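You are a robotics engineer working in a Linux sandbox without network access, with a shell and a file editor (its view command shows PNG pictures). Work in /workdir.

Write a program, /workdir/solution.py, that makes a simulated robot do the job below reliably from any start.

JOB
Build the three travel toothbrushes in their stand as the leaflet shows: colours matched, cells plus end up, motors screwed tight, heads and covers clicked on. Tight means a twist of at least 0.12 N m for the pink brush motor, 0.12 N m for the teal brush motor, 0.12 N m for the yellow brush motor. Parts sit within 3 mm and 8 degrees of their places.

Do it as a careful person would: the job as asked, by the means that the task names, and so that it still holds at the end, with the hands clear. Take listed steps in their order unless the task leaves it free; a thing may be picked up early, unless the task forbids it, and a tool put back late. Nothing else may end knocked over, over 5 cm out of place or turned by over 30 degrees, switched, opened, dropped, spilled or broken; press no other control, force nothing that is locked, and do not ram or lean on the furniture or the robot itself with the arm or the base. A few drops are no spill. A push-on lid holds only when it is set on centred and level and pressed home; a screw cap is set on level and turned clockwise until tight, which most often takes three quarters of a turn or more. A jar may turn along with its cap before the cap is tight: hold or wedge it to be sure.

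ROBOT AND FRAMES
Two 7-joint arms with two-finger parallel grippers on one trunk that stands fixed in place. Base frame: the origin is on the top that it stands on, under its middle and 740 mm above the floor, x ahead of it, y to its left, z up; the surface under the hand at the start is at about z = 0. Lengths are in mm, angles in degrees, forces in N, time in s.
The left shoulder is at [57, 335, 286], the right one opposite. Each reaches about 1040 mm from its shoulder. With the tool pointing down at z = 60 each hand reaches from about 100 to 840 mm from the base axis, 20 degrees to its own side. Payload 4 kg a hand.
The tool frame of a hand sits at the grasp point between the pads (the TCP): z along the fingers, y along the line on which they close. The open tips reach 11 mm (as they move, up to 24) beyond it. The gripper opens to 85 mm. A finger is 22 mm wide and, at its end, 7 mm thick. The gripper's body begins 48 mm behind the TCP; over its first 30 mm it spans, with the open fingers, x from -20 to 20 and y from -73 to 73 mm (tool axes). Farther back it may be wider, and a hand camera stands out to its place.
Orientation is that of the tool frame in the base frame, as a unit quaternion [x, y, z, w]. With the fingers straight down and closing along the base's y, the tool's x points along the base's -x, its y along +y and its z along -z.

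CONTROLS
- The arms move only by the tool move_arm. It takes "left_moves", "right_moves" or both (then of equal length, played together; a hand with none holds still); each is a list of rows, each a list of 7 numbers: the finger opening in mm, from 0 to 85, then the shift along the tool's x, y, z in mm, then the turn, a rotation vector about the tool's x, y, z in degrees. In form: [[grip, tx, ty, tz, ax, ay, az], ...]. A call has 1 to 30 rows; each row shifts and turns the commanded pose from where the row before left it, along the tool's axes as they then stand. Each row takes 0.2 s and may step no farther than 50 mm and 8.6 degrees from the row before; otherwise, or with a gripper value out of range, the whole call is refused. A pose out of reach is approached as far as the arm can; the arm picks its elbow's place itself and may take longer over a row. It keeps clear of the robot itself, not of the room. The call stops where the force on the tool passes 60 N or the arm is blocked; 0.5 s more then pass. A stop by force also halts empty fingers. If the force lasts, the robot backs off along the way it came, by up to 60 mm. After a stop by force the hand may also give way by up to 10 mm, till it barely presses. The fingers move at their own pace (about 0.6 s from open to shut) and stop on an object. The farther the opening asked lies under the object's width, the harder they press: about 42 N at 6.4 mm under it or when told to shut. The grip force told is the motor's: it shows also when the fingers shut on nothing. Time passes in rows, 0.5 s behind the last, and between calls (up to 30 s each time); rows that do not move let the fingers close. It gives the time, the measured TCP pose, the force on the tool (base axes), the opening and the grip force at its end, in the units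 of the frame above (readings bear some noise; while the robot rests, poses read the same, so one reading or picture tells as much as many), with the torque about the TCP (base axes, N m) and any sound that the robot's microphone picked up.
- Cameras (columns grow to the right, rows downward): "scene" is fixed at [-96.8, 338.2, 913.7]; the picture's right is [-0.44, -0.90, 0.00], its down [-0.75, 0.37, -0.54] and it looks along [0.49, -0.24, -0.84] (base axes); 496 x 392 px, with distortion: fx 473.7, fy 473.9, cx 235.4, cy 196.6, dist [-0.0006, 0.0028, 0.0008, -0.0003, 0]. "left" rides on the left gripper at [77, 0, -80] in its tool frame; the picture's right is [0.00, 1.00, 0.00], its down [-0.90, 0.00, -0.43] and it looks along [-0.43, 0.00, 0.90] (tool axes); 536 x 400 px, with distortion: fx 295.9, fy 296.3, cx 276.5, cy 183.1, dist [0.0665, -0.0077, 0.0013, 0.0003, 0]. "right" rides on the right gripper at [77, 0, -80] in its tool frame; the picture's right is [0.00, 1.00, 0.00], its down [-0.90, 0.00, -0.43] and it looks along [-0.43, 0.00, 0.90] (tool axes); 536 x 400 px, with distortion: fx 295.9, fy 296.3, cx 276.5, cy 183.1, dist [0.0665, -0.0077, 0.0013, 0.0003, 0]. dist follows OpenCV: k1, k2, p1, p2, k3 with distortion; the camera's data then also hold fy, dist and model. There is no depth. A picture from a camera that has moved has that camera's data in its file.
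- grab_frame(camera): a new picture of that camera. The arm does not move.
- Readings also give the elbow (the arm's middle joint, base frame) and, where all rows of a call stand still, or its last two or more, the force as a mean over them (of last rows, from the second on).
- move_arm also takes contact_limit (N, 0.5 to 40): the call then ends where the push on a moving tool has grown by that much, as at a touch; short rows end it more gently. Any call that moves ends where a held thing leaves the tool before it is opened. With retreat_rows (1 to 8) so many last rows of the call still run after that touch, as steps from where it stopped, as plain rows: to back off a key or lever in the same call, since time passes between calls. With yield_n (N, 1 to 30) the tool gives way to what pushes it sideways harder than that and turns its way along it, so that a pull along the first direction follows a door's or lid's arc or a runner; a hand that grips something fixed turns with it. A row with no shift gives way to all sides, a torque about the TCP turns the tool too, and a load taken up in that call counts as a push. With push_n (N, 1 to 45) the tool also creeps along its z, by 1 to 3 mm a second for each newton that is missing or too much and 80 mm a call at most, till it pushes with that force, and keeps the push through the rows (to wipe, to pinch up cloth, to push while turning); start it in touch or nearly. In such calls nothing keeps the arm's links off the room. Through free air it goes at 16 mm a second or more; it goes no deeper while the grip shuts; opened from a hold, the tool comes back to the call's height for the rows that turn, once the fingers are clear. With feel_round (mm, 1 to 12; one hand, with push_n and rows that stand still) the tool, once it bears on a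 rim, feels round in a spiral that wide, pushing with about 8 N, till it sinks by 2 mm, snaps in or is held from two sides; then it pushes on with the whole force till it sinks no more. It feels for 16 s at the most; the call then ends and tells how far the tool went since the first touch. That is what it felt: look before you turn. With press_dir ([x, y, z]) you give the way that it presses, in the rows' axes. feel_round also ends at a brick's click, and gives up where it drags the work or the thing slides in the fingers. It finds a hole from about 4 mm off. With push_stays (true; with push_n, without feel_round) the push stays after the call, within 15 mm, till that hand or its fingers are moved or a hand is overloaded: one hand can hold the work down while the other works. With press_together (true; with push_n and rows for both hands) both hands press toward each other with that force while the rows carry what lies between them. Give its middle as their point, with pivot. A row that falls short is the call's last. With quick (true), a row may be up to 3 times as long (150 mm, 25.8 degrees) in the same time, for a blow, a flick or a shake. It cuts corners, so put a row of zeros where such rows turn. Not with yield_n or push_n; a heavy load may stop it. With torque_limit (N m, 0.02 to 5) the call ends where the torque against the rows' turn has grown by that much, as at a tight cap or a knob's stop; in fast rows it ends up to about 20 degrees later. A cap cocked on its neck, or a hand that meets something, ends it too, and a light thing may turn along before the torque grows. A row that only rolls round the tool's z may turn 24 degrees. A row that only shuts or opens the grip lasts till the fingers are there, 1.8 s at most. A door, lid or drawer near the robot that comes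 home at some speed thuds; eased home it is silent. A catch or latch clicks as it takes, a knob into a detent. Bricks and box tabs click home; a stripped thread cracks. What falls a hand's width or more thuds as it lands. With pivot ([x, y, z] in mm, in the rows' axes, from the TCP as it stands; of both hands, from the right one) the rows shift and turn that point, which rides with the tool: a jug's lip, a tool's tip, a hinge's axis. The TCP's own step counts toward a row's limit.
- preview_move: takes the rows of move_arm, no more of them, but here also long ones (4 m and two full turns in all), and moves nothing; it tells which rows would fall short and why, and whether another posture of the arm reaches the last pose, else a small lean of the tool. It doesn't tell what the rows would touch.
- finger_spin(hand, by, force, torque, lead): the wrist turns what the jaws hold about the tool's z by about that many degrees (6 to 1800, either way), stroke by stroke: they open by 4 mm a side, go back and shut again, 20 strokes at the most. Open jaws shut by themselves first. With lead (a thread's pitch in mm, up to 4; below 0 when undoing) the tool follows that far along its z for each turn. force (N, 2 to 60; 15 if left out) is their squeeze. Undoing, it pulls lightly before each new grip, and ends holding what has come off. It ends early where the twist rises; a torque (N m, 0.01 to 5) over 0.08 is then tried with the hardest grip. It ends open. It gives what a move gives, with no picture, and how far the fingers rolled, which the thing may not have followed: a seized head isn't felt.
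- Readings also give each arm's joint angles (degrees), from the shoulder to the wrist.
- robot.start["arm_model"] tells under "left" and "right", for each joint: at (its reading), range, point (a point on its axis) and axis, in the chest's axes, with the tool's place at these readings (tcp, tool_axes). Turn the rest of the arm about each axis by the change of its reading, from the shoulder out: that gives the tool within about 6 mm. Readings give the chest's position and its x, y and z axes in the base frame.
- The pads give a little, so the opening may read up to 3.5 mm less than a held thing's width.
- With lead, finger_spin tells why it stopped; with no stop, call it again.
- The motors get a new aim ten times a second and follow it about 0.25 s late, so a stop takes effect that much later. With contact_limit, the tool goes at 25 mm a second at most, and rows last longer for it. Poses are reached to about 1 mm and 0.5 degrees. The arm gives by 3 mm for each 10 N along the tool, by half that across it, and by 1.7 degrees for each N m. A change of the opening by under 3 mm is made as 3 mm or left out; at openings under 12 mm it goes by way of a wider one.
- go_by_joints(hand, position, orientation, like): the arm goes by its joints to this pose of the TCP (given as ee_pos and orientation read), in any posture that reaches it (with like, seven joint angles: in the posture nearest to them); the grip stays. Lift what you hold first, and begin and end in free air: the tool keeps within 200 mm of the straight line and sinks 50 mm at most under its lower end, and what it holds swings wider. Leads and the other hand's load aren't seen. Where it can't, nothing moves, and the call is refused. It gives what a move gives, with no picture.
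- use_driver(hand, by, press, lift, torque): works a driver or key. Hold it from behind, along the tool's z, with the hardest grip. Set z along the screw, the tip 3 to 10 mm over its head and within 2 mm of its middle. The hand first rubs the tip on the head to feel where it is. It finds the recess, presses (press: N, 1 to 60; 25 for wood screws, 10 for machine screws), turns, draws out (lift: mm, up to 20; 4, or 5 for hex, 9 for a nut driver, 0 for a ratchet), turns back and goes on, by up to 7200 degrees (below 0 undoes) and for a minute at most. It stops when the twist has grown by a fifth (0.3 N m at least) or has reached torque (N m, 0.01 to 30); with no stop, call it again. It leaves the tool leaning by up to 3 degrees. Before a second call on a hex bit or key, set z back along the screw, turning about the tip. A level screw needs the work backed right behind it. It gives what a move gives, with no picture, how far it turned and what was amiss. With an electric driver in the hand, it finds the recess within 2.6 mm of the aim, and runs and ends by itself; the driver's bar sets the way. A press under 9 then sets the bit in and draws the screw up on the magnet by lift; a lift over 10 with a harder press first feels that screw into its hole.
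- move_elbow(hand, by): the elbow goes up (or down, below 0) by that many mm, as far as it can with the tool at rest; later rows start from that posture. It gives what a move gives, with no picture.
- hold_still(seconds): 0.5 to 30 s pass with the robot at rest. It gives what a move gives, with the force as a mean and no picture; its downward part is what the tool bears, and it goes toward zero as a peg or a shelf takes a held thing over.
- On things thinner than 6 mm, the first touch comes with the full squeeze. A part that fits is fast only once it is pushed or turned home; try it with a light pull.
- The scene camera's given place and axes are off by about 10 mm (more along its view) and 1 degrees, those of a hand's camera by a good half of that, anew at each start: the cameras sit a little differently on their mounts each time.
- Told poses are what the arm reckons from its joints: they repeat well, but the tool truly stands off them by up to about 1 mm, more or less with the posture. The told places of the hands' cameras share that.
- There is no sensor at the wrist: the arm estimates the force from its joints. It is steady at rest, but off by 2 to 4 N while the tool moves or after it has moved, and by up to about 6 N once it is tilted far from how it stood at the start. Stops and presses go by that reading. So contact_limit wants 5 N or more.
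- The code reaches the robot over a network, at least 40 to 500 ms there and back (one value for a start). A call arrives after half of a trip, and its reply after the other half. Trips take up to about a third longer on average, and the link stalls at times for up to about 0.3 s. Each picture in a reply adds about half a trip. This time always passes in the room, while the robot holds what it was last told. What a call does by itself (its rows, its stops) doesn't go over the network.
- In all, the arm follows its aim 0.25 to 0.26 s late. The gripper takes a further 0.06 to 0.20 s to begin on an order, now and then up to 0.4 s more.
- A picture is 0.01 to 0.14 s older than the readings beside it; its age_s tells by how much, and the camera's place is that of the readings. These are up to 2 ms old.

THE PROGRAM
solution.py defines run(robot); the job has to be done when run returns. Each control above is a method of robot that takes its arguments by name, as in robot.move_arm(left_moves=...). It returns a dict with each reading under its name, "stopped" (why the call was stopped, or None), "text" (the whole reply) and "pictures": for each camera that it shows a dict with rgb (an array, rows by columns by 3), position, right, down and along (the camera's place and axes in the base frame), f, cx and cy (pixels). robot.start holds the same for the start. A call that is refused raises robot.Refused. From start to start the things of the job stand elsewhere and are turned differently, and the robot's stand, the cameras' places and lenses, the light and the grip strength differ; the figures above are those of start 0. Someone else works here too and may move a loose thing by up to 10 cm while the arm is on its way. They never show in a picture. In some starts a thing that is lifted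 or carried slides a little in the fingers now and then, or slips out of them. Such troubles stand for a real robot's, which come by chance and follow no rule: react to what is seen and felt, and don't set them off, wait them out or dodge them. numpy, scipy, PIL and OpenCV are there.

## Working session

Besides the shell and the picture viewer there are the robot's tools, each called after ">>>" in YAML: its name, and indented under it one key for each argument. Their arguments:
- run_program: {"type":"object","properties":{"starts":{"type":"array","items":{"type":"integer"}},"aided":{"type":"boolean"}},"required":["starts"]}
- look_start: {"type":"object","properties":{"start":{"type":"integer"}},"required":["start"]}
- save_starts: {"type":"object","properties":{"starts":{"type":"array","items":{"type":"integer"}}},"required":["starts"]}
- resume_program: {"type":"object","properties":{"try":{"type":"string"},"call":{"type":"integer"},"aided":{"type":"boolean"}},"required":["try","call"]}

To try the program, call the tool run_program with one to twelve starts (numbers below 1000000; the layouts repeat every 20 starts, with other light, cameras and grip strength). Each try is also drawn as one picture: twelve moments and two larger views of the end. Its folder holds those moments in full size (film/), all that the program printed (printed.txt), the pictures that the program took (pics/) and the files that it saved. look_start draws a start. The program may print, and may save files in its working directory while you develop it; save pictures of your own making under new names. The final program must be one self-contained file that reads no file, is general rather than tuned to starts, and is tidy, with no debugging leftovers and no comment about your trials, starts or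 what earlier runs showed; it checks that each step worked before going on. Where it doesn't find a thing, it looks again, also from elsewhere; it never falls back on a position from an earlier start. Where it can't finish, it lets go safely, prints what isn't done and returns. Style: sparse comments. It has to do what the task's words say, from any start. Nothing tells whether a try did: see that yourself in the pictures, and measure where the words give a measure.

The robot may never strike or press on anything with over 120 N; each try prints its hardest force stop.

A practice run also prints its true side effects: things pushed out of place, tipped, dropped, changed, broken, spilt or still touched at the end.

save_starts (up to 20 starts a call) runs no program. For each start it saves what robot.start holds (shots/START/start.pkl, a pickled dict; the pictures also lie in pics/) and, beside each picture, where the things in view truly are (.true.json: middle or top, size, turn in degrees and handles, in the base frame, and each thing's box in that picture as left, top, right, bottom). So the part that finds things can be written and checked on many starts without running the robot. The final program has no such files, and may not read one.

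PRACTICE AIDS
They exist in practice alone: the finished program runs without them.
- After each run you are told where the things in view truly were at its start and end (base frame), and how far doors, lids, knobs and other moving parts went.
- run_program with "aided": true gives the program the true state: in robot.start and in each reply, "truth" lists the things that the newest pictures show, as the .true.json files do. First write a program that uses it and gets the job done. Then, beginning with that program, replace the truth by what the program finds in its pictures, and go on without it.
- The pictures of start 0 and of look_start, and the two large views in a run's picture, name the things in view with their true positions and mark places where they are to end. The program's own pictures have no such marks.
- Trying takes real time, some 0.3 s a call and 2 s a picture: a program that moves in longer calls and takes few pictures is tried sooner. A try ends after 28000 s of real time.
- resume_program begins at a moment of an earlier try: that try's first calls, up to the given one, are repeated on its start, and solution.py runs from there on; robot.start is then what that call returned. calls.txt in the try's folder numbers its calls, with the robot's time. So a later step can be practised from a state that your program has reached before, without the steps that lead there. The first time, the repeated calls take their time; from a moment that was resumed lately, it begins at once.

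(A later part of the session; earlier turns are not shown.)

View /tmp/a.png

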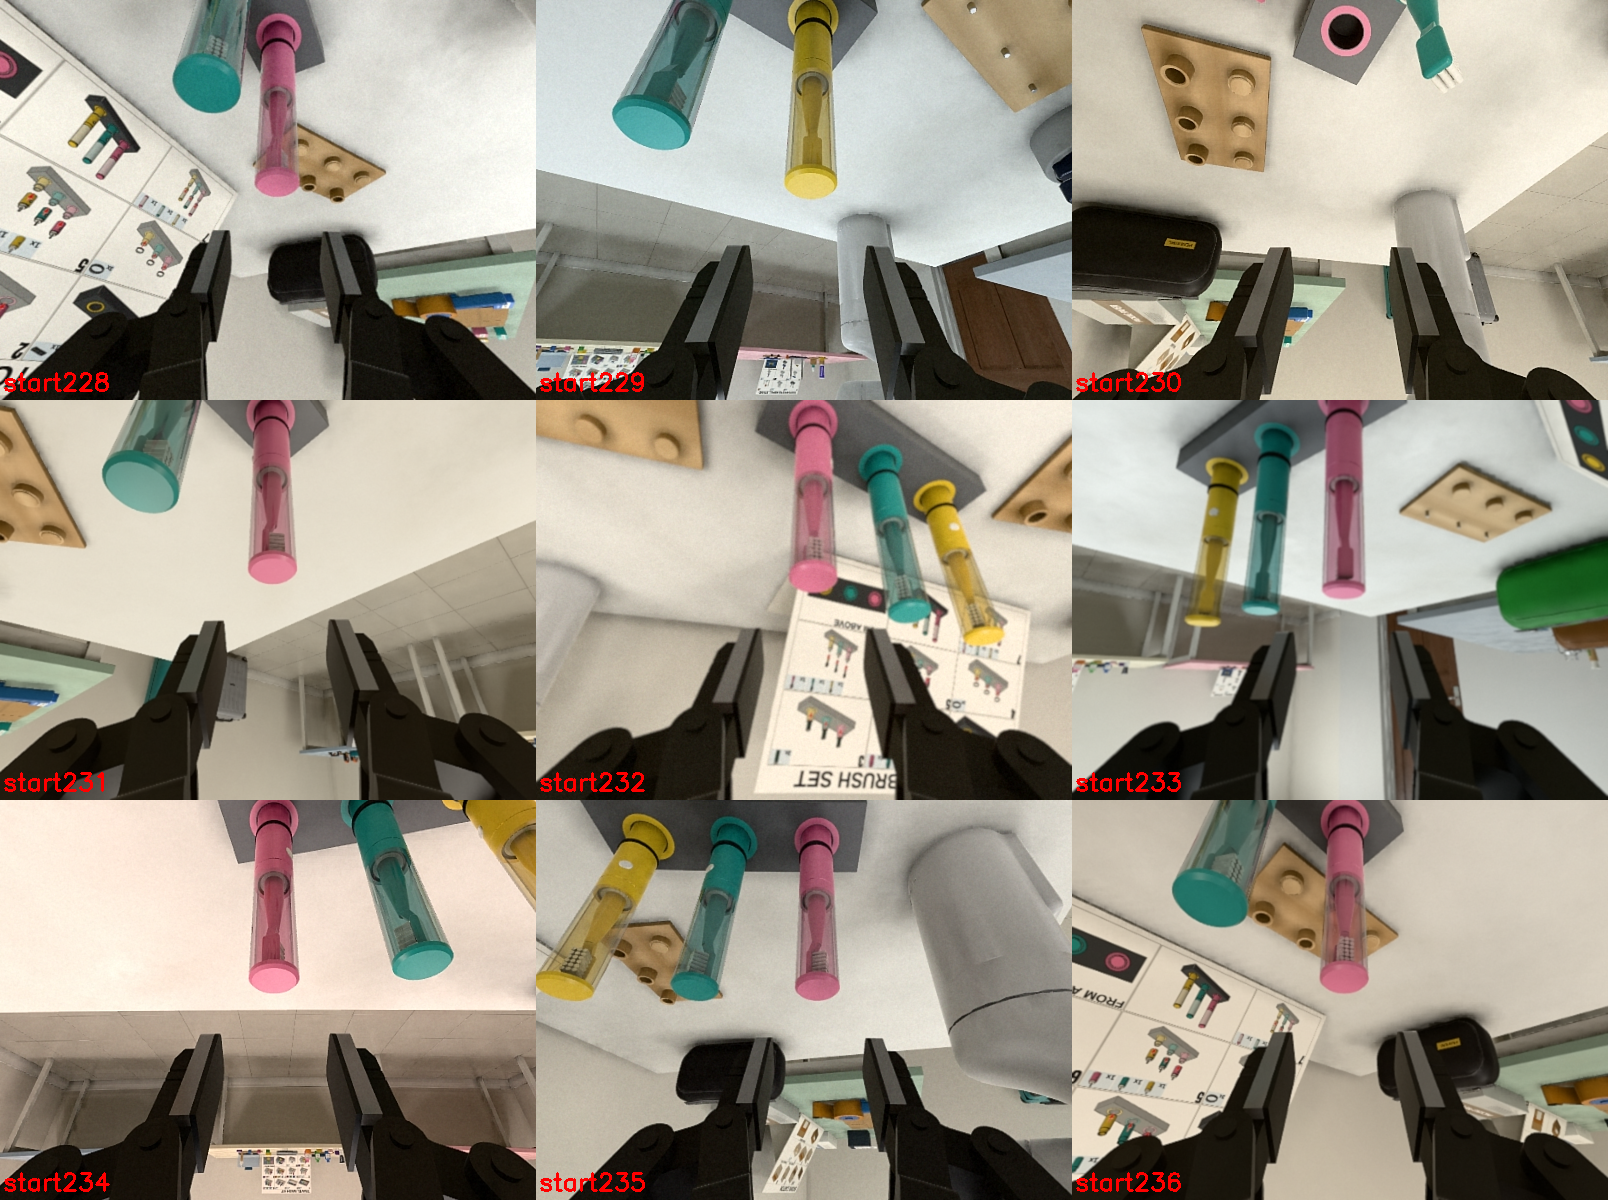

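View /workdir/runs/038_start227/film.png

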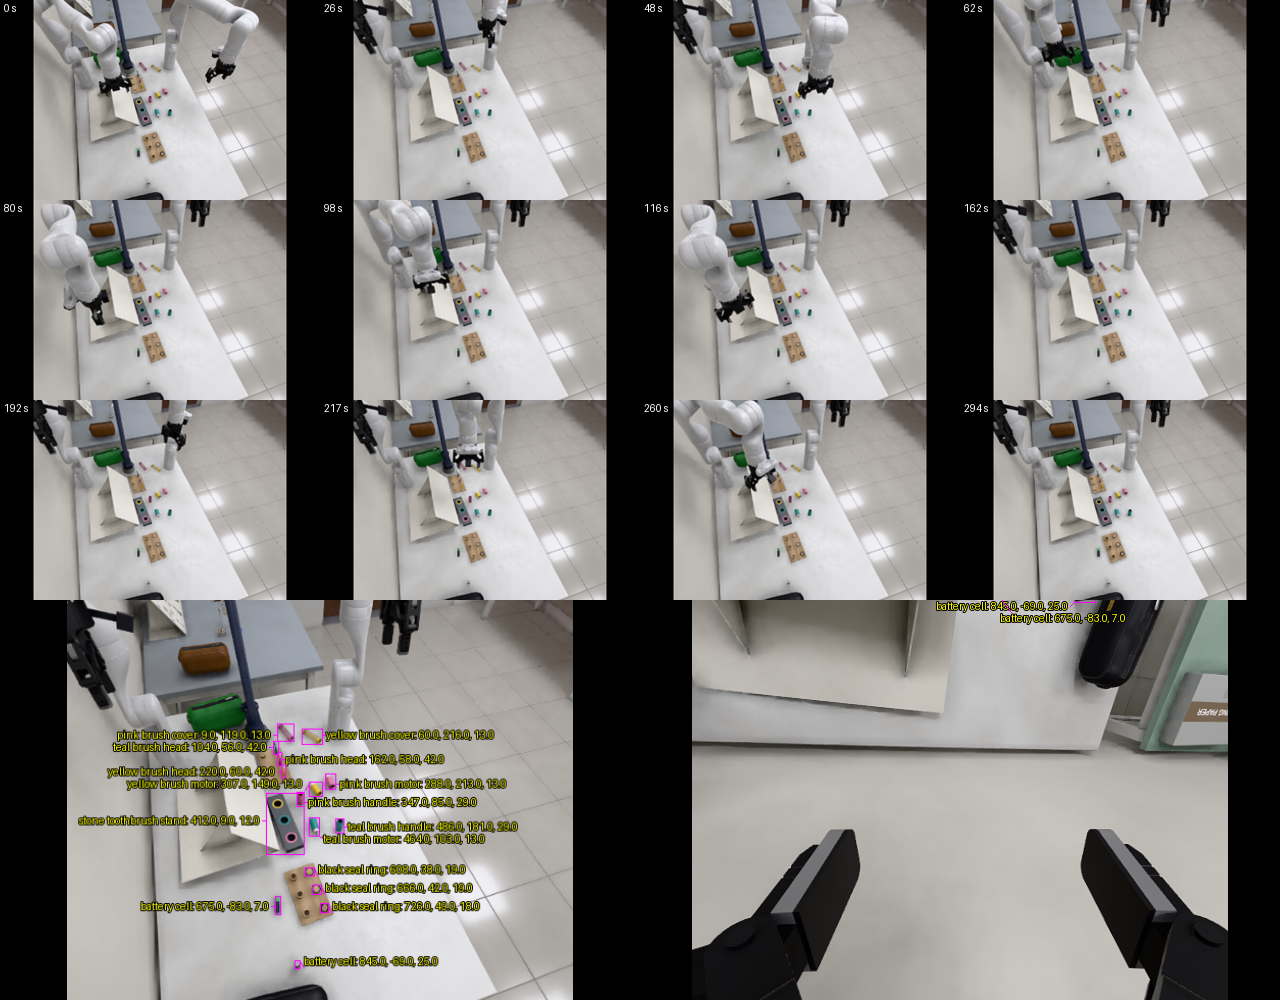

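```bash
cd /workdir && cat runs/038_start227/printed.txt; ls -d runs/*start7 runs/*start27 runs/*start47 shots/7 shots/27 shots/47 2>/dev/null; python3 - <<'PY'
from PIL import Image
import glob
fs=sorted(glob.glob('runs/038_start227/pics/*.png'))[:16]
W=Image.new('RGB',(4*450,4*336))
for k,f in enumerate(fs): W.paste(Image.open(f).resize((450,336)),(k%4*450,k//4*336))
W.save('/tmp/b.png')
PY
```

```text
Stopped, as the stand or the leaflet isn't to be seen. Not done: pink handle, teal handle, yellow handle, pink cell, teal cell, yellow cell, pink ring, teal ring, yellow ring, pink motor, teal motor, yellow motor, pink head, teal head, yellow head, pink cover, teal cover, yellow cover.
runs/020_start7
runs/026_start7
shots/27
shots/47
shots/7
```

View /tmp/b.png

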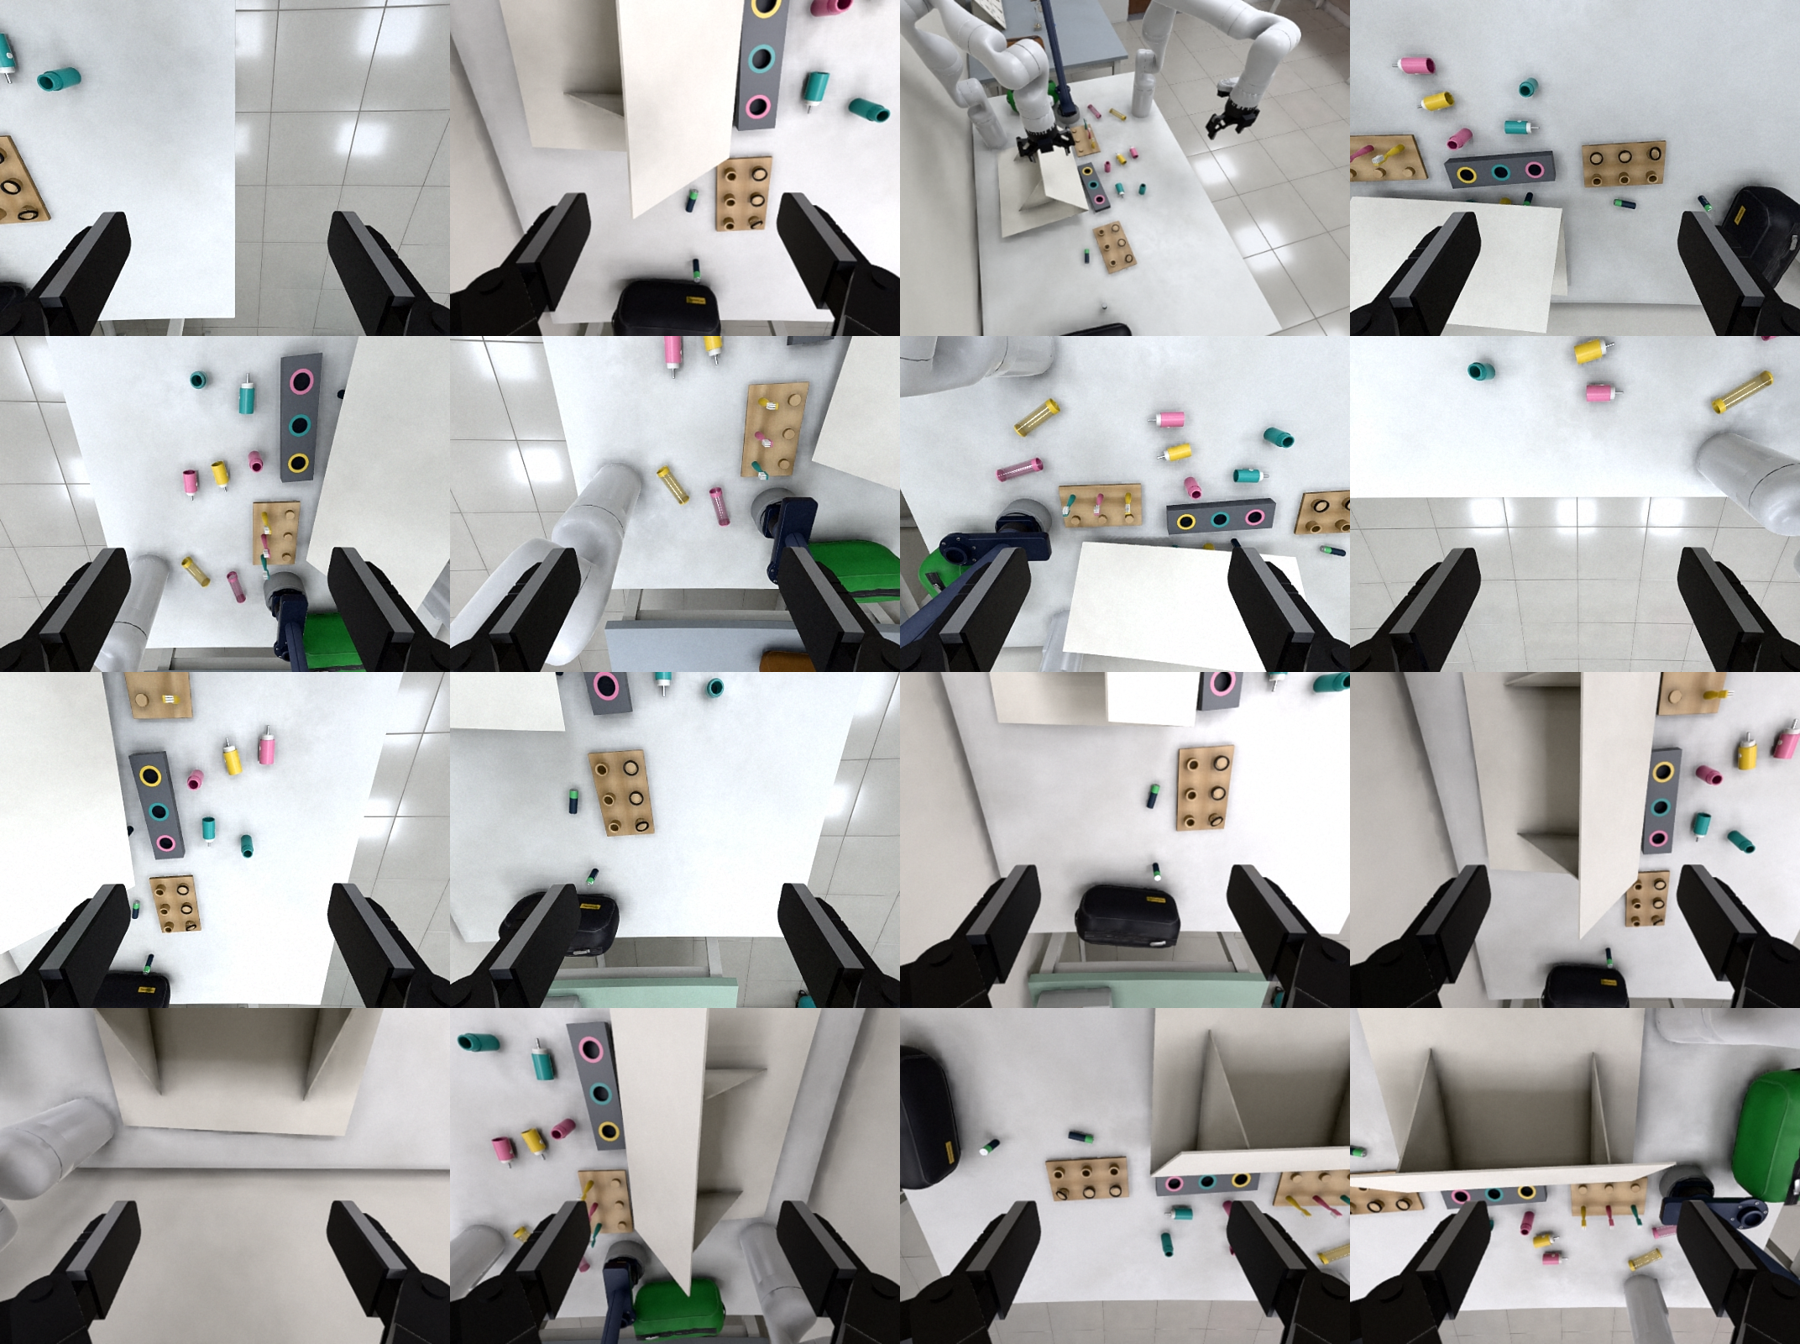

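```bash
cd /workdir && dev/final.sh && cp -r src bak/src_042 && grep -n "release" solution.py | head -20
```

```text
2034 lines; long: []
unused: []
1529:# opening, squeeze, release: their width before, at and after the grip. Then heights above the table: entry,
1532:# A head is taken low and released wide, so that the fingers can't catch on the back of its bristles.
1533:Hold = namedtuple("Hold", "grip depth opening squeeze release entry inside seat home clear")
1607:def release_height(load):
1625:        hold, low = HOLDS[load.kind], release_height(load)
1628:                           hover=max(hold.entry + 25, self.room.headroom + 15) - low, width=hold.release, skip=[brush])
1858:            arm.feel(arm.aim[0] - (hold.entry + 5 - release_height(arm.load)) * brush.axis, step=2.5)
1971:            self.let_go(hold.release)
```

>>> run_program:
  starts: [237,238,239,240,241,242,243,244,245,246]
  aided: false

```text
start 237: the program ran to its end; ended at 2386 s after 1335 calls; force stops 0; side effects: none; picture: runs/042_start237/film.png
truly, at the start (base frame, mm): stone toothbrush stand middle [396.0, -193.0, 12.0], turned 166.0 degrees; pink brush handle middle [278.0, 101.0, 29.0], turned -81.0 degrees; battery cell middle [48.0, -182.0, 25.0], turned 161.0 degrees; black seal ring middle [102.0, -79.0, 19.0], turned 0.0 degrees; teal brush handle middle [279.0, 47.0, 29.0], turned -75.0 degrees; battery cell middle [134.0, -176.0, 25.0], turned 161.0 degrees; black seal ring middle [160.0, -79.0, 19.0], turned 0.0 degrees; yellow brush handle middle [50.0, 121.0, 29.0], turned -129.0 degrees; battery cell middle [313.0, -79.0, 25.0], turned 132.0 degrees; black seal ring middle [218.0, -79.0, 19.0], turned 0.0 degrees; pink brush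 motor middle [608.0, 135.0, 13.0], turned -76.0 degrees; pink brush head middle [674.0, 1.0, 42.0], turned -3.0 degrees; pink brush cover middle [819.0, -62.0, 13.0], turned 137.0 degrees; teal brush motor middle [470.0, 42.0, 13.0], turned -85.0 degrees; teal brush head middle [732.0, -2.0, 42.0], turned -3.0 degrees; teal brush cover middle [728.0, -186.0, 13.0], turned -160.0 degrees
truly, at the end (base frame, mm): stone toothbrush stand middle [397.0, -192.0, 12.0], turned 167.0 degrees; pink brush handle middle [466.0, -208.0, 33.0], turned -128.0 degrees; black seal ring middle [330.0, -177.0, 50.0], turned 52.0 degrees; black seal ring middle [466.0, -208.0, 50.0], turned -7.0 degrees; yellow brush handle middle [330.0, -176.0, 33.0], turned -105.0 degrees; pink brush motor middle [466.0, -208.0, 83.0], turned 35.0 degrees; pink brush head middle [466.0, -208.0, 134.0], turned -18.0 degrees; pink brush cover middle [466.0, -208.0, 134.0], turned -46.0 degrees; teal brush motor middle [397.0, -192.0, 83.0], turned 33.0 degrees; teal brush head middle [397.0, -192.0, 134.0], turned -48.0 degrees; teal brush cover middle [397.0, -192.0, 134.0], turned 139.0 degrees; yellow brush motor middle [330.0, -176.0, 83.0], turned 97.0 degrees; yellow brush head middle [330.0, -176.0, 134.0], turned 23.0 degrees; yellow brush cover middle [330.0, -176.0, 134.0], turned -163.0 degrees
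teal brush, handle: the teal handle has slid in the fingers
teal brush, cover: the teal cover isn't between the fingers
teal brush, cover: the part slipped out of the fingers
All three toothbrushes are built.

start 238: the program ran to its end; ended at 2262 s after 1292 calls; force stops 0; side effects: none; picture: runs/042_start238/film.png
truly, at the start (base frame, mm): stone toothbrush stand middle [374.0, 126.0, 12.0], turned -5.0 degrees; pink brush handle middle [787.0, 109.0, 29.0], turned -98.0 degrees; battery cell middle [772.0, -105.0, 25.0], turned -116.0 degrees; black seal ring middle [718.0, 16.0, 19.0], turned 180.0 degrees; teal brush handle middle [525.0, -96.0, 29.0], turned -165.0 degrees; battery cell middle [688.0, -36.0, 33.0], turned 100.0 degrees; black seal ring middle [660.0, 16.0, 19.0], turned 180.0 degrees; yellow brush handle middle [536.0, -49.0, 29.0], turned -6.0 degrees; battery cell middle [436.0, -19.0, 25.0], turned 177.0 degrees; black seal ring middle [602.0, 16.0, 19.0], turned 180.0 degrees; pink brush motor middle [-26.0, 109.0, 13.0], turned 124.0 degrees; pink brush head middle [146.0, -44.0, 42.0], turned -178.0 degrees; pink brush cover middle [302.0, 7.0, 13.0], turned -49.0 degrees; teal brush motor middle [262.0, 274.0, 13.0], turned 85.0 degrees; teal brush head middle [88.0, -46.0, 42.0], turned -178.0 degrees; teal brush cover middle [345.0, -92.0, 13.0], turned -117.0 degrees
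truly, at the end (base frame, mm): stone toothbrush stand middle [376.0, 126.0, 12.0], turned -5.0 degrees; pink brush handle middle [307.0, 131.0, 33.0], turned 77.0 degrees; black seal ring middle [308.0, 132.0, 50.0], turned -174.0 degrees; teal brush handle middle [376.0, 126.0, 33.0], turned -119.0 degrees; black seal ring middle [447.0, 120.0, 50.0], turned -165.0 degrees; yellow brush handle middle [446.0, 120.0, 33.0], turned 15.0 degrees; black seal ring middle [377.0, 127.0, 50.0], turned -147.0 degrees; pink brush motor middle [307.0, 131.0, 83.0], turned -136.0 degrees; pink brush head middle [307.0, 131.0, 135.0], turned -115.0 degrees; pink brush cover middle [307.0, 131.0, 134.0], turned -112.0 degrees; teal brush motor middle [376.0, 126.0, 83.0], turned 34.0 degrees; teal brush head middle [376.0, 126.0, 134.0], turned -133.0 degrees; teal brush cover middle [376.0, 126.0, 134.0], turned 64.0 degrees; yellow brush motor middle [446.0, 120.0, 83.0], turned -91.0 degrees; yellow brush head middle [446.0, 120.0, 134.0], turned -117.0 degrees; yellow brush cover middle [446.0, 120.0, 134.0], turned -85.0 degrees
pink brush, handle: the pink handle has slid in the fingers
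pink brush, motor: the pink motor has slid in the fingers
teal brush, cover: the part slipped out of the fingers
All three toothbrushes are built.

start 239: the program ran to its end; ended at 2239 s after 1271 calls; force stops 0; side effects: none; picture: runs/042_start239/film.png
truly, at the start (base frame, mm): stone toothbrush stand middle [315.0, 68.0, 12.0], turned -95.0 degrees; pink brush handle middle [743.0, -21.0, 29.0], turned -178.0 degrees; battery cell middle [784.0, 122.0, 25.0], turned -173.0 degrees; black seal ring middle [656.0, -57.0, 19.0], turned 171.0 degrees; teal brush handle middle [788.0, 82.0, 29.0], turned -74.0 degrees; battery cell middle [716.0, 68.0, 25.0], turned -98.0 degrees; black seal ring middle [599.0, -47.0, 19.0], turned 171.0 degrees; yellow brush handle middle [672.0, 37.0, 29.0], turned 168.0 degrees; battery cell middle [460.0, -86.0, 25.0], turned 154.0 degrees; black seal ring middle [541.0, -38.0, 19.0], turned 171.0 degrees; pink brush motor middle [416.0, -11.0, 13.0], turned 80.0 degrees; pink brush head middle [160.0, 16.0, 42.0], turned -180.0 degrees; pink brush cover middle [366.0, -87.0, 13.0], turned -175.0 degrees; teal brush motor middle [44.0, 126.0, 13.0], turned -45.0 degrees; teal brush head middle [102.0, 16.0, 42.0], turned -180.0 degrees; teal brush cover middle [-2.0, -128.0, 13.0], turned -51.0 degrees
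truly, at the end (base frame, mm): stone toothbrush stand middle [318.0, 70.0, 12.0], turned -95.0 degrees; pink brush handle middle [324.0, 140.0, 33.0], turned 102.0 degrees; black seal ring middle [324.0, 139.0, 50.0], turned -144.0 degrees; teal brush handle middle [318.0, 70.0, 33.0], turned -177.0 degrees; black seal ring middle [313.0, 0.0, 50.0], turned 177.0 degrees; yellow brush handle middle [312.0, 0.0, 33.0], turned 122.0 degrees; black seal ring middle [319.0, 69.0, 50.0], turned 141.0 degrees; pink brush motor middle [324.0, 140.0, 83.0], turned 2.0 degrees; pink brush head middle [324.0, 140.0, 134.0], turned -167.0 degrees; pink brush cover middle [324.0, 140.0, 134.0], turned 29.0 degrees; teal brush motor middle [318.0, 70.0, 83.0], turned 176.0 degrees; teal brush head middle [319.0, 70.0, 134.0], turned 151.0 degrees; teal brush cover middle [318.0, 70.0, 134.0], turned -110.0 degrees; yellow brush motor middle [312.0, 0.0, 83.0], turned -5.0 degrees; yellow brush head middle [312.0, 0.0, 134.0], turned 164.0 degrees; yellow brush cover middle [312.0, 0.0, 134.0], turned -14.0 degrees
pink brush, handle: the pink handle has slid in the fingers
All three toothbrushes are built.

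start 240: the program ran to its end; ended at 2411 s after 1357 calls; force stops 0; side effects: none; picture: runs/042_start240/film.png
truly, at the start (base frame, mm): stone toothbrush stand middle [438.0, 72.0, 12.0], turned -4.0 degrees; pink brush handle middle [448.0, -1.0, 29.0], turned -146.0 degrees; battery cell middle [650.0, 126.0, 25.0], turned -50.0 degrees; black seal ring middle [718.0, 16.0, 19.0], turned 180.0 degrees; teal brush handle middle [481.0, -85.0, 29.0], turned 86.0 degrees; battery cell middle [646.0, -24.0, 33.0], turned 38.0 degrees; black seal ring middle [660.0, 16.0, 19.0], turned 180.0 degrees; yellow brush handle middle [748.0, 94.0, 29.0], turned 164.0 degrees; battery cell middle [589.0, 146.0, 25.0], turned -99.0 degrees; black seal ring middle [602.0, 16.0, 19.0], turned 180.0 degrees; pink brush motor middle [221.0, 206.0, 13.0], turned 139.0 degrees; pink brush head middle [174.0, 29.0, 42.0], turned -173.0 degrees; pink brush cover middle [320.0, -32.0, 13.0], turned 78.0 degrees; teal brush motor middle [111.0, 159.0, 13.0], turned -26.0 degrees; teal brush head middle [117.0, 22.0, 42.0], turned -173.0 degrees; teal brush cover middle [406.0, -56.0, 13.0], turned -7.0 degrees
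truly, at the end (base frame, mm): stone toothbrush stand middle [438.0, 73.0, 12.0], turned -4.0 degrees; pink brush handle middle [368.0, 78.0, 33.0], turned -90.0 degrees; black seal ring middle [368.0, 78.0, 50.0], turned -143.0 degrees; teal brush handle middle [438.0, 73.0, 33.0], turned 105.0 degrees; black seal ring middle [508.0, 70.0, 50.0], turned -149.0 degrees; yellow brush handle middle [508.0, 69.0, 33.0], turned 116.0 degrees; black seal ring middle [438.0, 74.0, 50.0], turned -177.0 degrees; pink brush motor middle [368.0, 78.0, 83.0], turned 151.0 degrees; pink brush head middle [368.0, 78.0, 134.0], turned -140.0 degrees; pink brush cover middle [368.0, 78.0, 134.0], turned -141.0 degrees; teal brush motor middle [438.0, 73.0, 83.0], turned -124.0 degrees; teal brush head middle [438.0, 74.0, 134.0], turned 154.0 degrees; teal brush cover middle [438.0, 73.0, 134.0], turned -105.0 degrees; yellow brush motor middle [508.0, 69.0, 83.0], turned 71.0 degrees; yellow brush head middle [508.0, 69.0, 134.0], turned 172.0 degrees; yellow brush cover middle [508.0, 69.0, 134.0], turned 71.0 degrees
pink brush, cover: the part slipped out of the fingers
pink brush, cover: the part slipped out of the fingers
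All three toothbrushes are built.

start 241: the program ran to its end; ended at 2651 s after 1492 calls; force stops 0; side effects: none; picture: runs/042_start241/film.png
truly, at the start (base frame, mm): stone toothbrush stand middle [462.0, 67.0, 12.0], turned -85.0 degrees; pink brush handle middle [329.0, -94.0, 29.0], turned 26.0 degrees; battery cell middle [47.0, -159.0, 25.0], turned -18.0 degrees; black seal ring middle [110.0, -62.0, 19.0], turned -4.0 degrees; teal brush handle middle [276.0, 150.0, 29.0], turned -154.0 degrees; battery cell middle [215.0, -281.0, 25.0], turned 148.0 degrees; black seal ring middle [168.0, -65.0, 19.0], turned -4.0 degrees; yellow brush handle middle [235.0, -186.0, 29.0], turned 166.0 degrees; battery cell middle [411.0, -69.0, 25.0], turned 164.0 degrees; black seal ring middle [226.0, -69.0, 19.0], turned -4.0 degrees; pink brush motor middle [438.0, -191.0, 13.0], turned 171.0 degrees; pink brush head middle [640.0, -16.0, 42.0], turned 0.0 degrees; pink brush cover middle [701.0, 189.0, 13.0], turned -82.0 degrees; teal brush motor middle [763.0, -145.0, 13.0], turned 135.0 degrees; teal brush head middle [698.0, -16.0, 42.0], turned 0.0 degrees; teal brush cover middle [812.0, 44.0, 13.0], turned -82.0 degrees
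truly, at the end (base frame, mm): stone toothbrush stand middle [465.0, 67.0, 12.0], turned -84.0 degrees; pink brush handle middle [459.0, 137.0, 33.0], turned 22.0 degrees; teal brush handle middle [465.0, 67.0, 33.0], turned -179.0 degrees; yellow brush handle middle [472.0, -3.0, 33.0], turned 131.0 degrees; black seal ring middle [465.0, 67.0, 50.0], turned 25.0 degrees; pink brush motor middle [459.0, 137.0, 83.0], turned 12.0 degrees; pink brush head middle [459.0, 137.0, 134.0], turned 0.0 degrees; pink brush cover middle [459.0, 137.0, 134.0], turned 158.0 degrees; teal brush motor middle [465.0, 67.0, 83.0], turned -105.0 degrees; teal brush head middle [465.0, 67.0, 134.0], turned 16.0 degrees; teal brush cover middle [465.0, 67.0, 134.0], turned 154.0 degrees; yellow brush motor middle [472.0, -3.0, 83.0], turned -36.0 degrees; yellow brush head middle [472.0, -3.0, 134.0], turned 0.0 degrees; yellow brush cover middle [472.0, -3.0, 134.0], turned -17.0 degrees
yellow brush, handle: the yellow handle has slid in the fingers
pink brush, handle: the part slipped out of the fingers
teal brush, motor: the part slipped out of the fingers
yellow brush, cover: the part slipped out of the fingers
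All three toothbrushes are built.

start 242: the program ran to its end; ended at 2661 s after 1392 calls; force stops 0; side effects: none; picture: runs/042_start242/film.png
truly, at the start (base frame, mm): stone toothbrush stand middle [465.0, -144.0, 12.0], turned 174.0 degrees; pink brush handle middle [687.0, 301.0, 29.0], turned 157.0 degrees; battery cell middle [785.0, -126.0, 25.0], turned 173.0 degrees; black seal ring middle [668.0, 4.0, 19.0], turned -180.0 degrees; teal brush handle middle [464.0, 93.0, 29.0], turned 6.0 degrees; battery cell middle [545.0, 143.0, 25.0], turned -129.0 degrees; black seal ring middle [610.0, 3.0, 19.0], turned -180.0 degrees; yellow brush handle middle [745.0, -10.0, 29.0], turned -177.0 degrees; battery cell middle [433.0, -71.0, 25.0], turned 85.0 degrees; black seal ring middle [552.0, 3.0, 19.0], turned -180.0 degrees; pink brush motor middle [325.0, 98.0, 13.0], turned -135.0 degrees; pink brush head middle [151.0, 12.0, 42.0], turned -172.0 degrees; pink brush cover middle [320.0, -20.0, 13.0], turned -17.0 degrees; teal brush motor middle [258.0, 310.0, 13.0], turned 74.0 degrees; teal brush head middle [94.0, 4.0, 42.0], turned -172.0 degrees; teal brush cover middle [215.0, 221.0, 13.0], turned 150.0 degrees
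truly, at the end (base frame, mm): stone toothbrush stand middle [465.0, -145.0, 12.0], turned 174.0 degrees; pink brush handle middle [535.0, -151.0, 33.0], turned 126.0 degrees; black seal ring middle [395.0, -139.0, 50.0], turned 155.0 degrees; teal brush handle middle [465.0, -146.0, 33.0], turned -8.0 degrees; black seal ring middle [535.0, -151.0, 50.0], turned 163.0 degrees; yellow brush handle middle [395.0, -139.0, 33.0], turned 128.0 degrees; black seal ring middle [465.0, -146.0, 50.0], turned 168.0 degrees; pink brush motor middle [535.0, -151.0, 83.0], turned 80.0 degrees; pink brush head middle [535.0, -151.0, 134.0], turned -98.0 degrees; pink brush cover middle [535.0, -151.0, 134.0], turned 90.0 degrees; teal brush motor middle [465.0, -146.0, 83.0], turned -165.0 degrees; teal brush head middle [465.0, -146.0, 134.0], turned -103.0 degrees; teal brush cover middle [465.0, -146.0, 134.0], turned 77.0 degrees; yellow brush motor middle [395.0, -139.0, 83.0], turned 174.0 degrees; yellow brush head middle [395.0, -139.0, 134.0], turned -76.0 degrees; yellow brush cover middle [395.0, -139.0, 134.0], turned -176.0 degrees
yellow brush, head: the yellow head has slid in the fingers
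yellow brush, head: the part slipped out of the fingers
yellow brush, head: the part slipped out of the fingers
All three toothbrushes are built.

start 243: the program ran to its end; ended at 2688 s after 1459 calls; force stops 0; side effects: none; picture: runs/042_start243/film.png
truly, at the start (base frame, mm): stone toothbrush stand middle [365.0, -114.0, 12.0], turned 0.0 degrees; pink brush handle middle [-46.0, -131.0, 29.0], turned 94.0 degrees; battery cell middle [128.0, 167.0, 25.0], turned 80.0 degrees; black seal ring middle [94.0, -98.0, 19.0], turned 1.0 degrees; teal brush handle middle [413.0, 113.0, 29.0], turned -8.0 degrees; battery cell middle [172.0, -38.0, 33.0], turned 159.0 degrees; black seal ring middle [152.0, -97.0, 19.0], turned 1.0 degrees; yellow brush handle middle [525.0, -192.0, 29.0], turned -78.0 degrees; battery cell middle [371.0, 46.0, 25.0], turned 142.0 degrees; black seal ring middle [210.0, -95.0, 19.0], turned 1.0 degrees; pink brush motor middle [594.0, -109.0, 13.0], turned 168.0 degrees; pink brush head middle [646.0, -26.0, 42.0], turned 1.0 degrees; pink brush cover middle [649.0, -113.0, 13.0], turned 49.0 degrees; teal brush motor middle [795.0, 81.0, 13.0], turned -161.0 degrees; teal brush head middle [704.0, -25.0, 42.0], turned 1.0 degrees; teal brush cover middle [646.0, -209.0, 13.0], turned 16.0 degrees
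truly, at the end (base frame, mm): stone toothbrush stand middle [367.0, -113.0, 12.0], turned 0.0 degrees; pink brush handle middle [297.0, -113.0, 33.0], turned 49.0 degrees; teal brush handle middle [367.0, -114.0, 33.0], turned 27.0 degrees; yellow brush handle middle [437.0, -113.0, 33.0], turned -59.0 degrees; battery cell middle [367.0, -114.0, 33.0], turned 138.0 degrees; pink brush motor middle [297.0, -113.0, 83.0], turned 102.0 degrees; pink brush head middle [297.0, -113.0, 134.0], turned -2.0 degrees; pink brush cover middle [297.0, -113.0, 134.0], turned -72.0 degrees; teal brush motor middle [367.0, -114.0, 83.0], turned -42.0 degrees; teal brush head middle [367.0, -114.0, 134.0], turned 15.0 degrees; teal brush cover middle [367.0, -114.0, 134.0], turned 85.0 degrees; yellow brush motor middle [437.0, -113.0, 83.0], turned -43.0 degrees; yellow brush head middle [437.0, -113.0, 134.0], turned 1.0 degrees; yellow brush cover middle [437.0, -113.0, 134.0], turned -44.0 degrees
pink brush, handle: the pink handle has slid in the fingers
pink brush, handle: the pink handle has slid in the fingers
pink brush, handle: the pink handle has slid in the fingers
pink brush, handle: the pink handle has slid in the fingers
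pink brush, handle: the pink handle has slid in the fingers
pink brush, handle: the pink handle has slid in the fingers
All three toothbrushes are built.

start 244: the program ran to its end; ended at 2050 s after 1223 calls; force stops 0; side effects: none; picture: runs/042_start244/film.png
truly, at the start (base frame, mm): stone toothbrush stand middle [329.0, 93.0, 12.0], turned -101.0 degrees; pink brush handle middle [545.0, 185.0, 29.0], turned -48.0 degrees; battery cell middle [728.0, 170.0, 25.0], turned 77.0 degrees; black seal ring middle [722.0, 40.0, 19.0], turned 175.0 degrees; teal brush handle middle [656.0, 117.0, 29.0], turned 143.0 degrees; battery cell middle [590.0, -94.0, 25.0], turned -133.0 degrees; black seal ring middle [665.0, 44.0, 19.0], turned 175.0 degrees; yellow brush handle middle [490.0, 26.0, 29.0], turned 12.0 degrees; battery cell middle [353.0, -95.0, 25.0], turned 135.0 degrees; black seal ring middle [607.0, 49.0, 19.0], turned 175.0 degrees; pink brush motor middle [104.0, -133.0, 13.0], turned -46.0 degrees; pink brush head middle [156.0, 31.0, 42.0], turned 178.0 degrees; pink brush cover middle [7.0, 121.0, 13.0], turned -136.0 degrees; teal brush motor middle [271.0, -107.0, 13.0], turned 140.0 degrees; teal brush head middle [98.0, 33.0, 42.0], turned 178.0 degrees; teal brush cover middle [504.0, -74.0, 13.0], turned 84.0 degrees
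truly, at the end (base frame, mm): stone toothbrush stand middle [329.0, 92.0, 12.0], turned -101.0 degrees; pink brush handle middle [342.0, 160.0, 33.0], turned -147.0 degrees; black seal ring middle [342.0, 160.0, 50.0], turned -143.0 degrees; teal brush handle middle [328.0, 93.0, 33.0], turned 84.0 degrees; black seal ring middle [316.0, 23.0, 50.0], turned 145.0 degrees; yellow brush handle middle [316.0, 23.0, 33.0], turned -36.0 degrees; black seal ring middle [329.0, 92.0, 50.0], turned 120.0 degrees; pink brush motor middle [342.0, 160.0, 83.0], turned 47.0 degrees; pink brush head middle [342.0, 160.0, 134.0], turned -167.0 degrees; pink brush cover middle [342.0, 160.0, 134.0], turned 30.0 degrees; teal brush motor middle [328.0, 93.0, 83.0], turned -119.0 degrees; teal brush head middle [328.0, 93.0, 134.0], turned -179.0 degrees; teal brush cover middle [328.0, 93.0, 134.0], turned -14.0 degrees; yellow brush motor middle [316.0, 23.0, 83.0], turned -26.0 degrees; yellow brush head middle [316.0, 23.0, 135.0], turned 179.0 degrees; yellow brush cover middle [316.0, 23.0, 134.0], turned -119.0 degrees
teal brush, head: the teal head has slid in the fingers
All three toothbrushes are built.

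start 245: the program ran to its end; ended at 2478 s after 1230 calls; force stops 0; side effects: none; picture: runs/042_start245/film.png
truly, at the start (base frame, mm): stone toothbrush stand middle [447.0, 81.0, 12.0], turned -109.0 degrees; pink brush handle middle [292.0, 110.0, 29.0], turned 166.0 degrees; battery cell middle [262.0, 381.0, 25.0], turned -148.0 degrees; black seal ring middle [387.0, 354.0, 19.0], turned -82.0 degrees; teal brush handle middle [244.0, 153.0, 29.0], turned 73.0 degrees; battery cell middle [233.0, 339.0, 25.0], turned 153.0 degrees; black seal ring middle [396.0, 296.0, 19.0], turned -82.0 degrees; yellow brush handle middle [250.0, 453.0, 29.0], turned 167.0 degrees; battery cell middle [208.0, 210.0, 25.0], turned -155.0 degrees; black seal ring middle [404.0, 239.0, 19.0], turned -82.0 degrees; pink brush head middle [326.0, -220.0, 42.0], turned -73.0 degrees; pink brush cover middle [482.0, -244.0, 13.0], turned 22.0 degrees; teal brush motor middle [270.0, 224.0, 13.0], turned -22.0 degrees; teal brush head middle [343.0, -276.0, 42.0], turned -73.0 degrees; yellow brush motor middle [189.0, -2.0, 13.0], turned -61.0 degrees; yellow brush head middle [309.0, -164.0, 42.0], turned -73.0 degrees
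truly, at the end (base frame, mm): stone toothbrush stand middle [447.0, 82.0, 12.0], turned -109.0 degrees; pink brush handle middle [470.0, 148.0, 33.0], turned 174.0 degrees; black seal ring middle [470.0, 148.0, 50.0], turned -119.0 degrees; teal brush handle middle [447.0, 82.0, 33.0], turned 49.0 degrees; black seal ring middle [447.0, 82.0, 50.0], turned -93.0 degrees; yellow brush handle middle [425.0, 15.0, 33.0], turned 95.0 degrees; pink brush motor middle [470.0, 148.0, 83.0], turned 141.0 degrees; pink brush head middle [470.0, 148.0, 134.0], turned -44.0 degrees; pink brush cover middle [470.0, 148.0, 134.0], turned 88.0 degrees; teal brush motor middle [447.0, 82.0, 83.0], turned 140.0 degrees; teal brush head middle [447.0, 81.0, 134.0], turned -43.0 degrees; teal brush cover middle [447.0, 82.0, 134.0], turned 73.0 degrees; yellow brush motor middle [425.0, 15.0, 83.0], turned -121.0 degrees; yellow brush head middle [424.0, 15.0, 134.0], turned -58.0 degrees; yellow brush cover middle [425.0, 15.0, 134.0], turned -109.0 degrees
All three toothbrushes are built.

start 246: the program ran to its end; ended at 1654 s after 870 calls; force stops 0; side effects: none; picture: runs/042_start246/film.png
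truly, at the start (base frame, mm): stone toothbrush stand middle [420.0, 131.0, 12.0], turned 105.0 degrees; pink brush handle middle [659.0, -92.0, 29.0], turned 149.0 degrees; battery cell middle [630.0, 115.0, 25.0], turned 27.0 degrees; black seal ring middle [718.0, 16.0, 19.0], turned 180.0 degrees; teal brush handle middle [546.0, 114.0, 29.0], turned -156.0 degrees; battery cell middle [693.0, 94.0, 25.0], turned -172.0 degrees; black seal ring middle [660.0, 16.0, 19.0], turned 180.0 degrees; yellow brush handle middle [398.0, -95.0, 29.0], turned -60.0 degrees; battery cell middle [578.0, 221.0, 25.0], turned -141.0 degrees; black seal ring middle [602.0, 16.0, 19.0], turned 180.0 degrees; pink brush motor middle [269.0, 159.0, 13.0], turned 57.0 degrees; pink brush head middle [160.0, 16.0, 42.0], turned -180.0 degrees; pink brush cover middle [283.0, 275.0, 13.0], turned 170.0 degrees; teal brush motor middle [318.0, -99.0, 13.0], turned -5.0 degrees; teal brush head middle [102.0, 16.0, 42.0], turned -180.0 degrees; teal brush cover middle [309.0, -10.0, 13.0], turned -1.0 degrees
truly, at the end (base frame, mm): stone toothbrush stand middle [421.0, 130.0, 12.0], turned 105.0 degrees; pink brush handle middle [439.0, 63.0, 33.0], turned -177.0 degrees; teal brush handle middle [422.0, 131.0, 33.0], turned -142.0 degrees; yellow brush handle middle [404.0, 198.0, 33.0], turned 1.0 degrees; pink brush motor middle [439.0, 63.0, 83.0], turned -121.0 degrees; pink brush head middle [160.0, 16.0, 42.0], turned -180.0 degrees; pink brush cover middle [283.0, 275.0, 13.0], turned 170.0 degrees; teal brush motor middle [422.0, 131.0, 83.0], turned -90.0 degrees; teal brush head middle [102.0, 16.0, 42.0], turned -180.0 degrees; teal brush cover middle [309.0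, -10.0, 13.0], turned -1.0 degrees; yellow brush motor middle [193.0, -251.0, 13.0], turned -44.0 degrees; yellow brush head middle [218.0, 16.0, 42.0], turned -180.0 degrees; yellow brush cover middle [74.0, 144.0, 13.0], turned -66.0 degrees
yellow brush, motor: the yellow motor isn't between the fingers
yellow brush, motor: the yellow motor isn't where it was
yellow brush, motor: the yellow motor is out of the hands' reach
yellow brush, motor: the yellow motor is out of the hands' reach
yellow brush, motor: the yellow motor is out of the hands' reach
yellow brush, motor: the yellow motor is out of the hands' reach
yellow brush, motor: the yellow motor is out of the hands' reach
Stopped, as the motor of the yellow brush isn't in place. Not done: yellow motor, pink head, teal head, yellow head, pink cover, teal cover, yellow cover.
```

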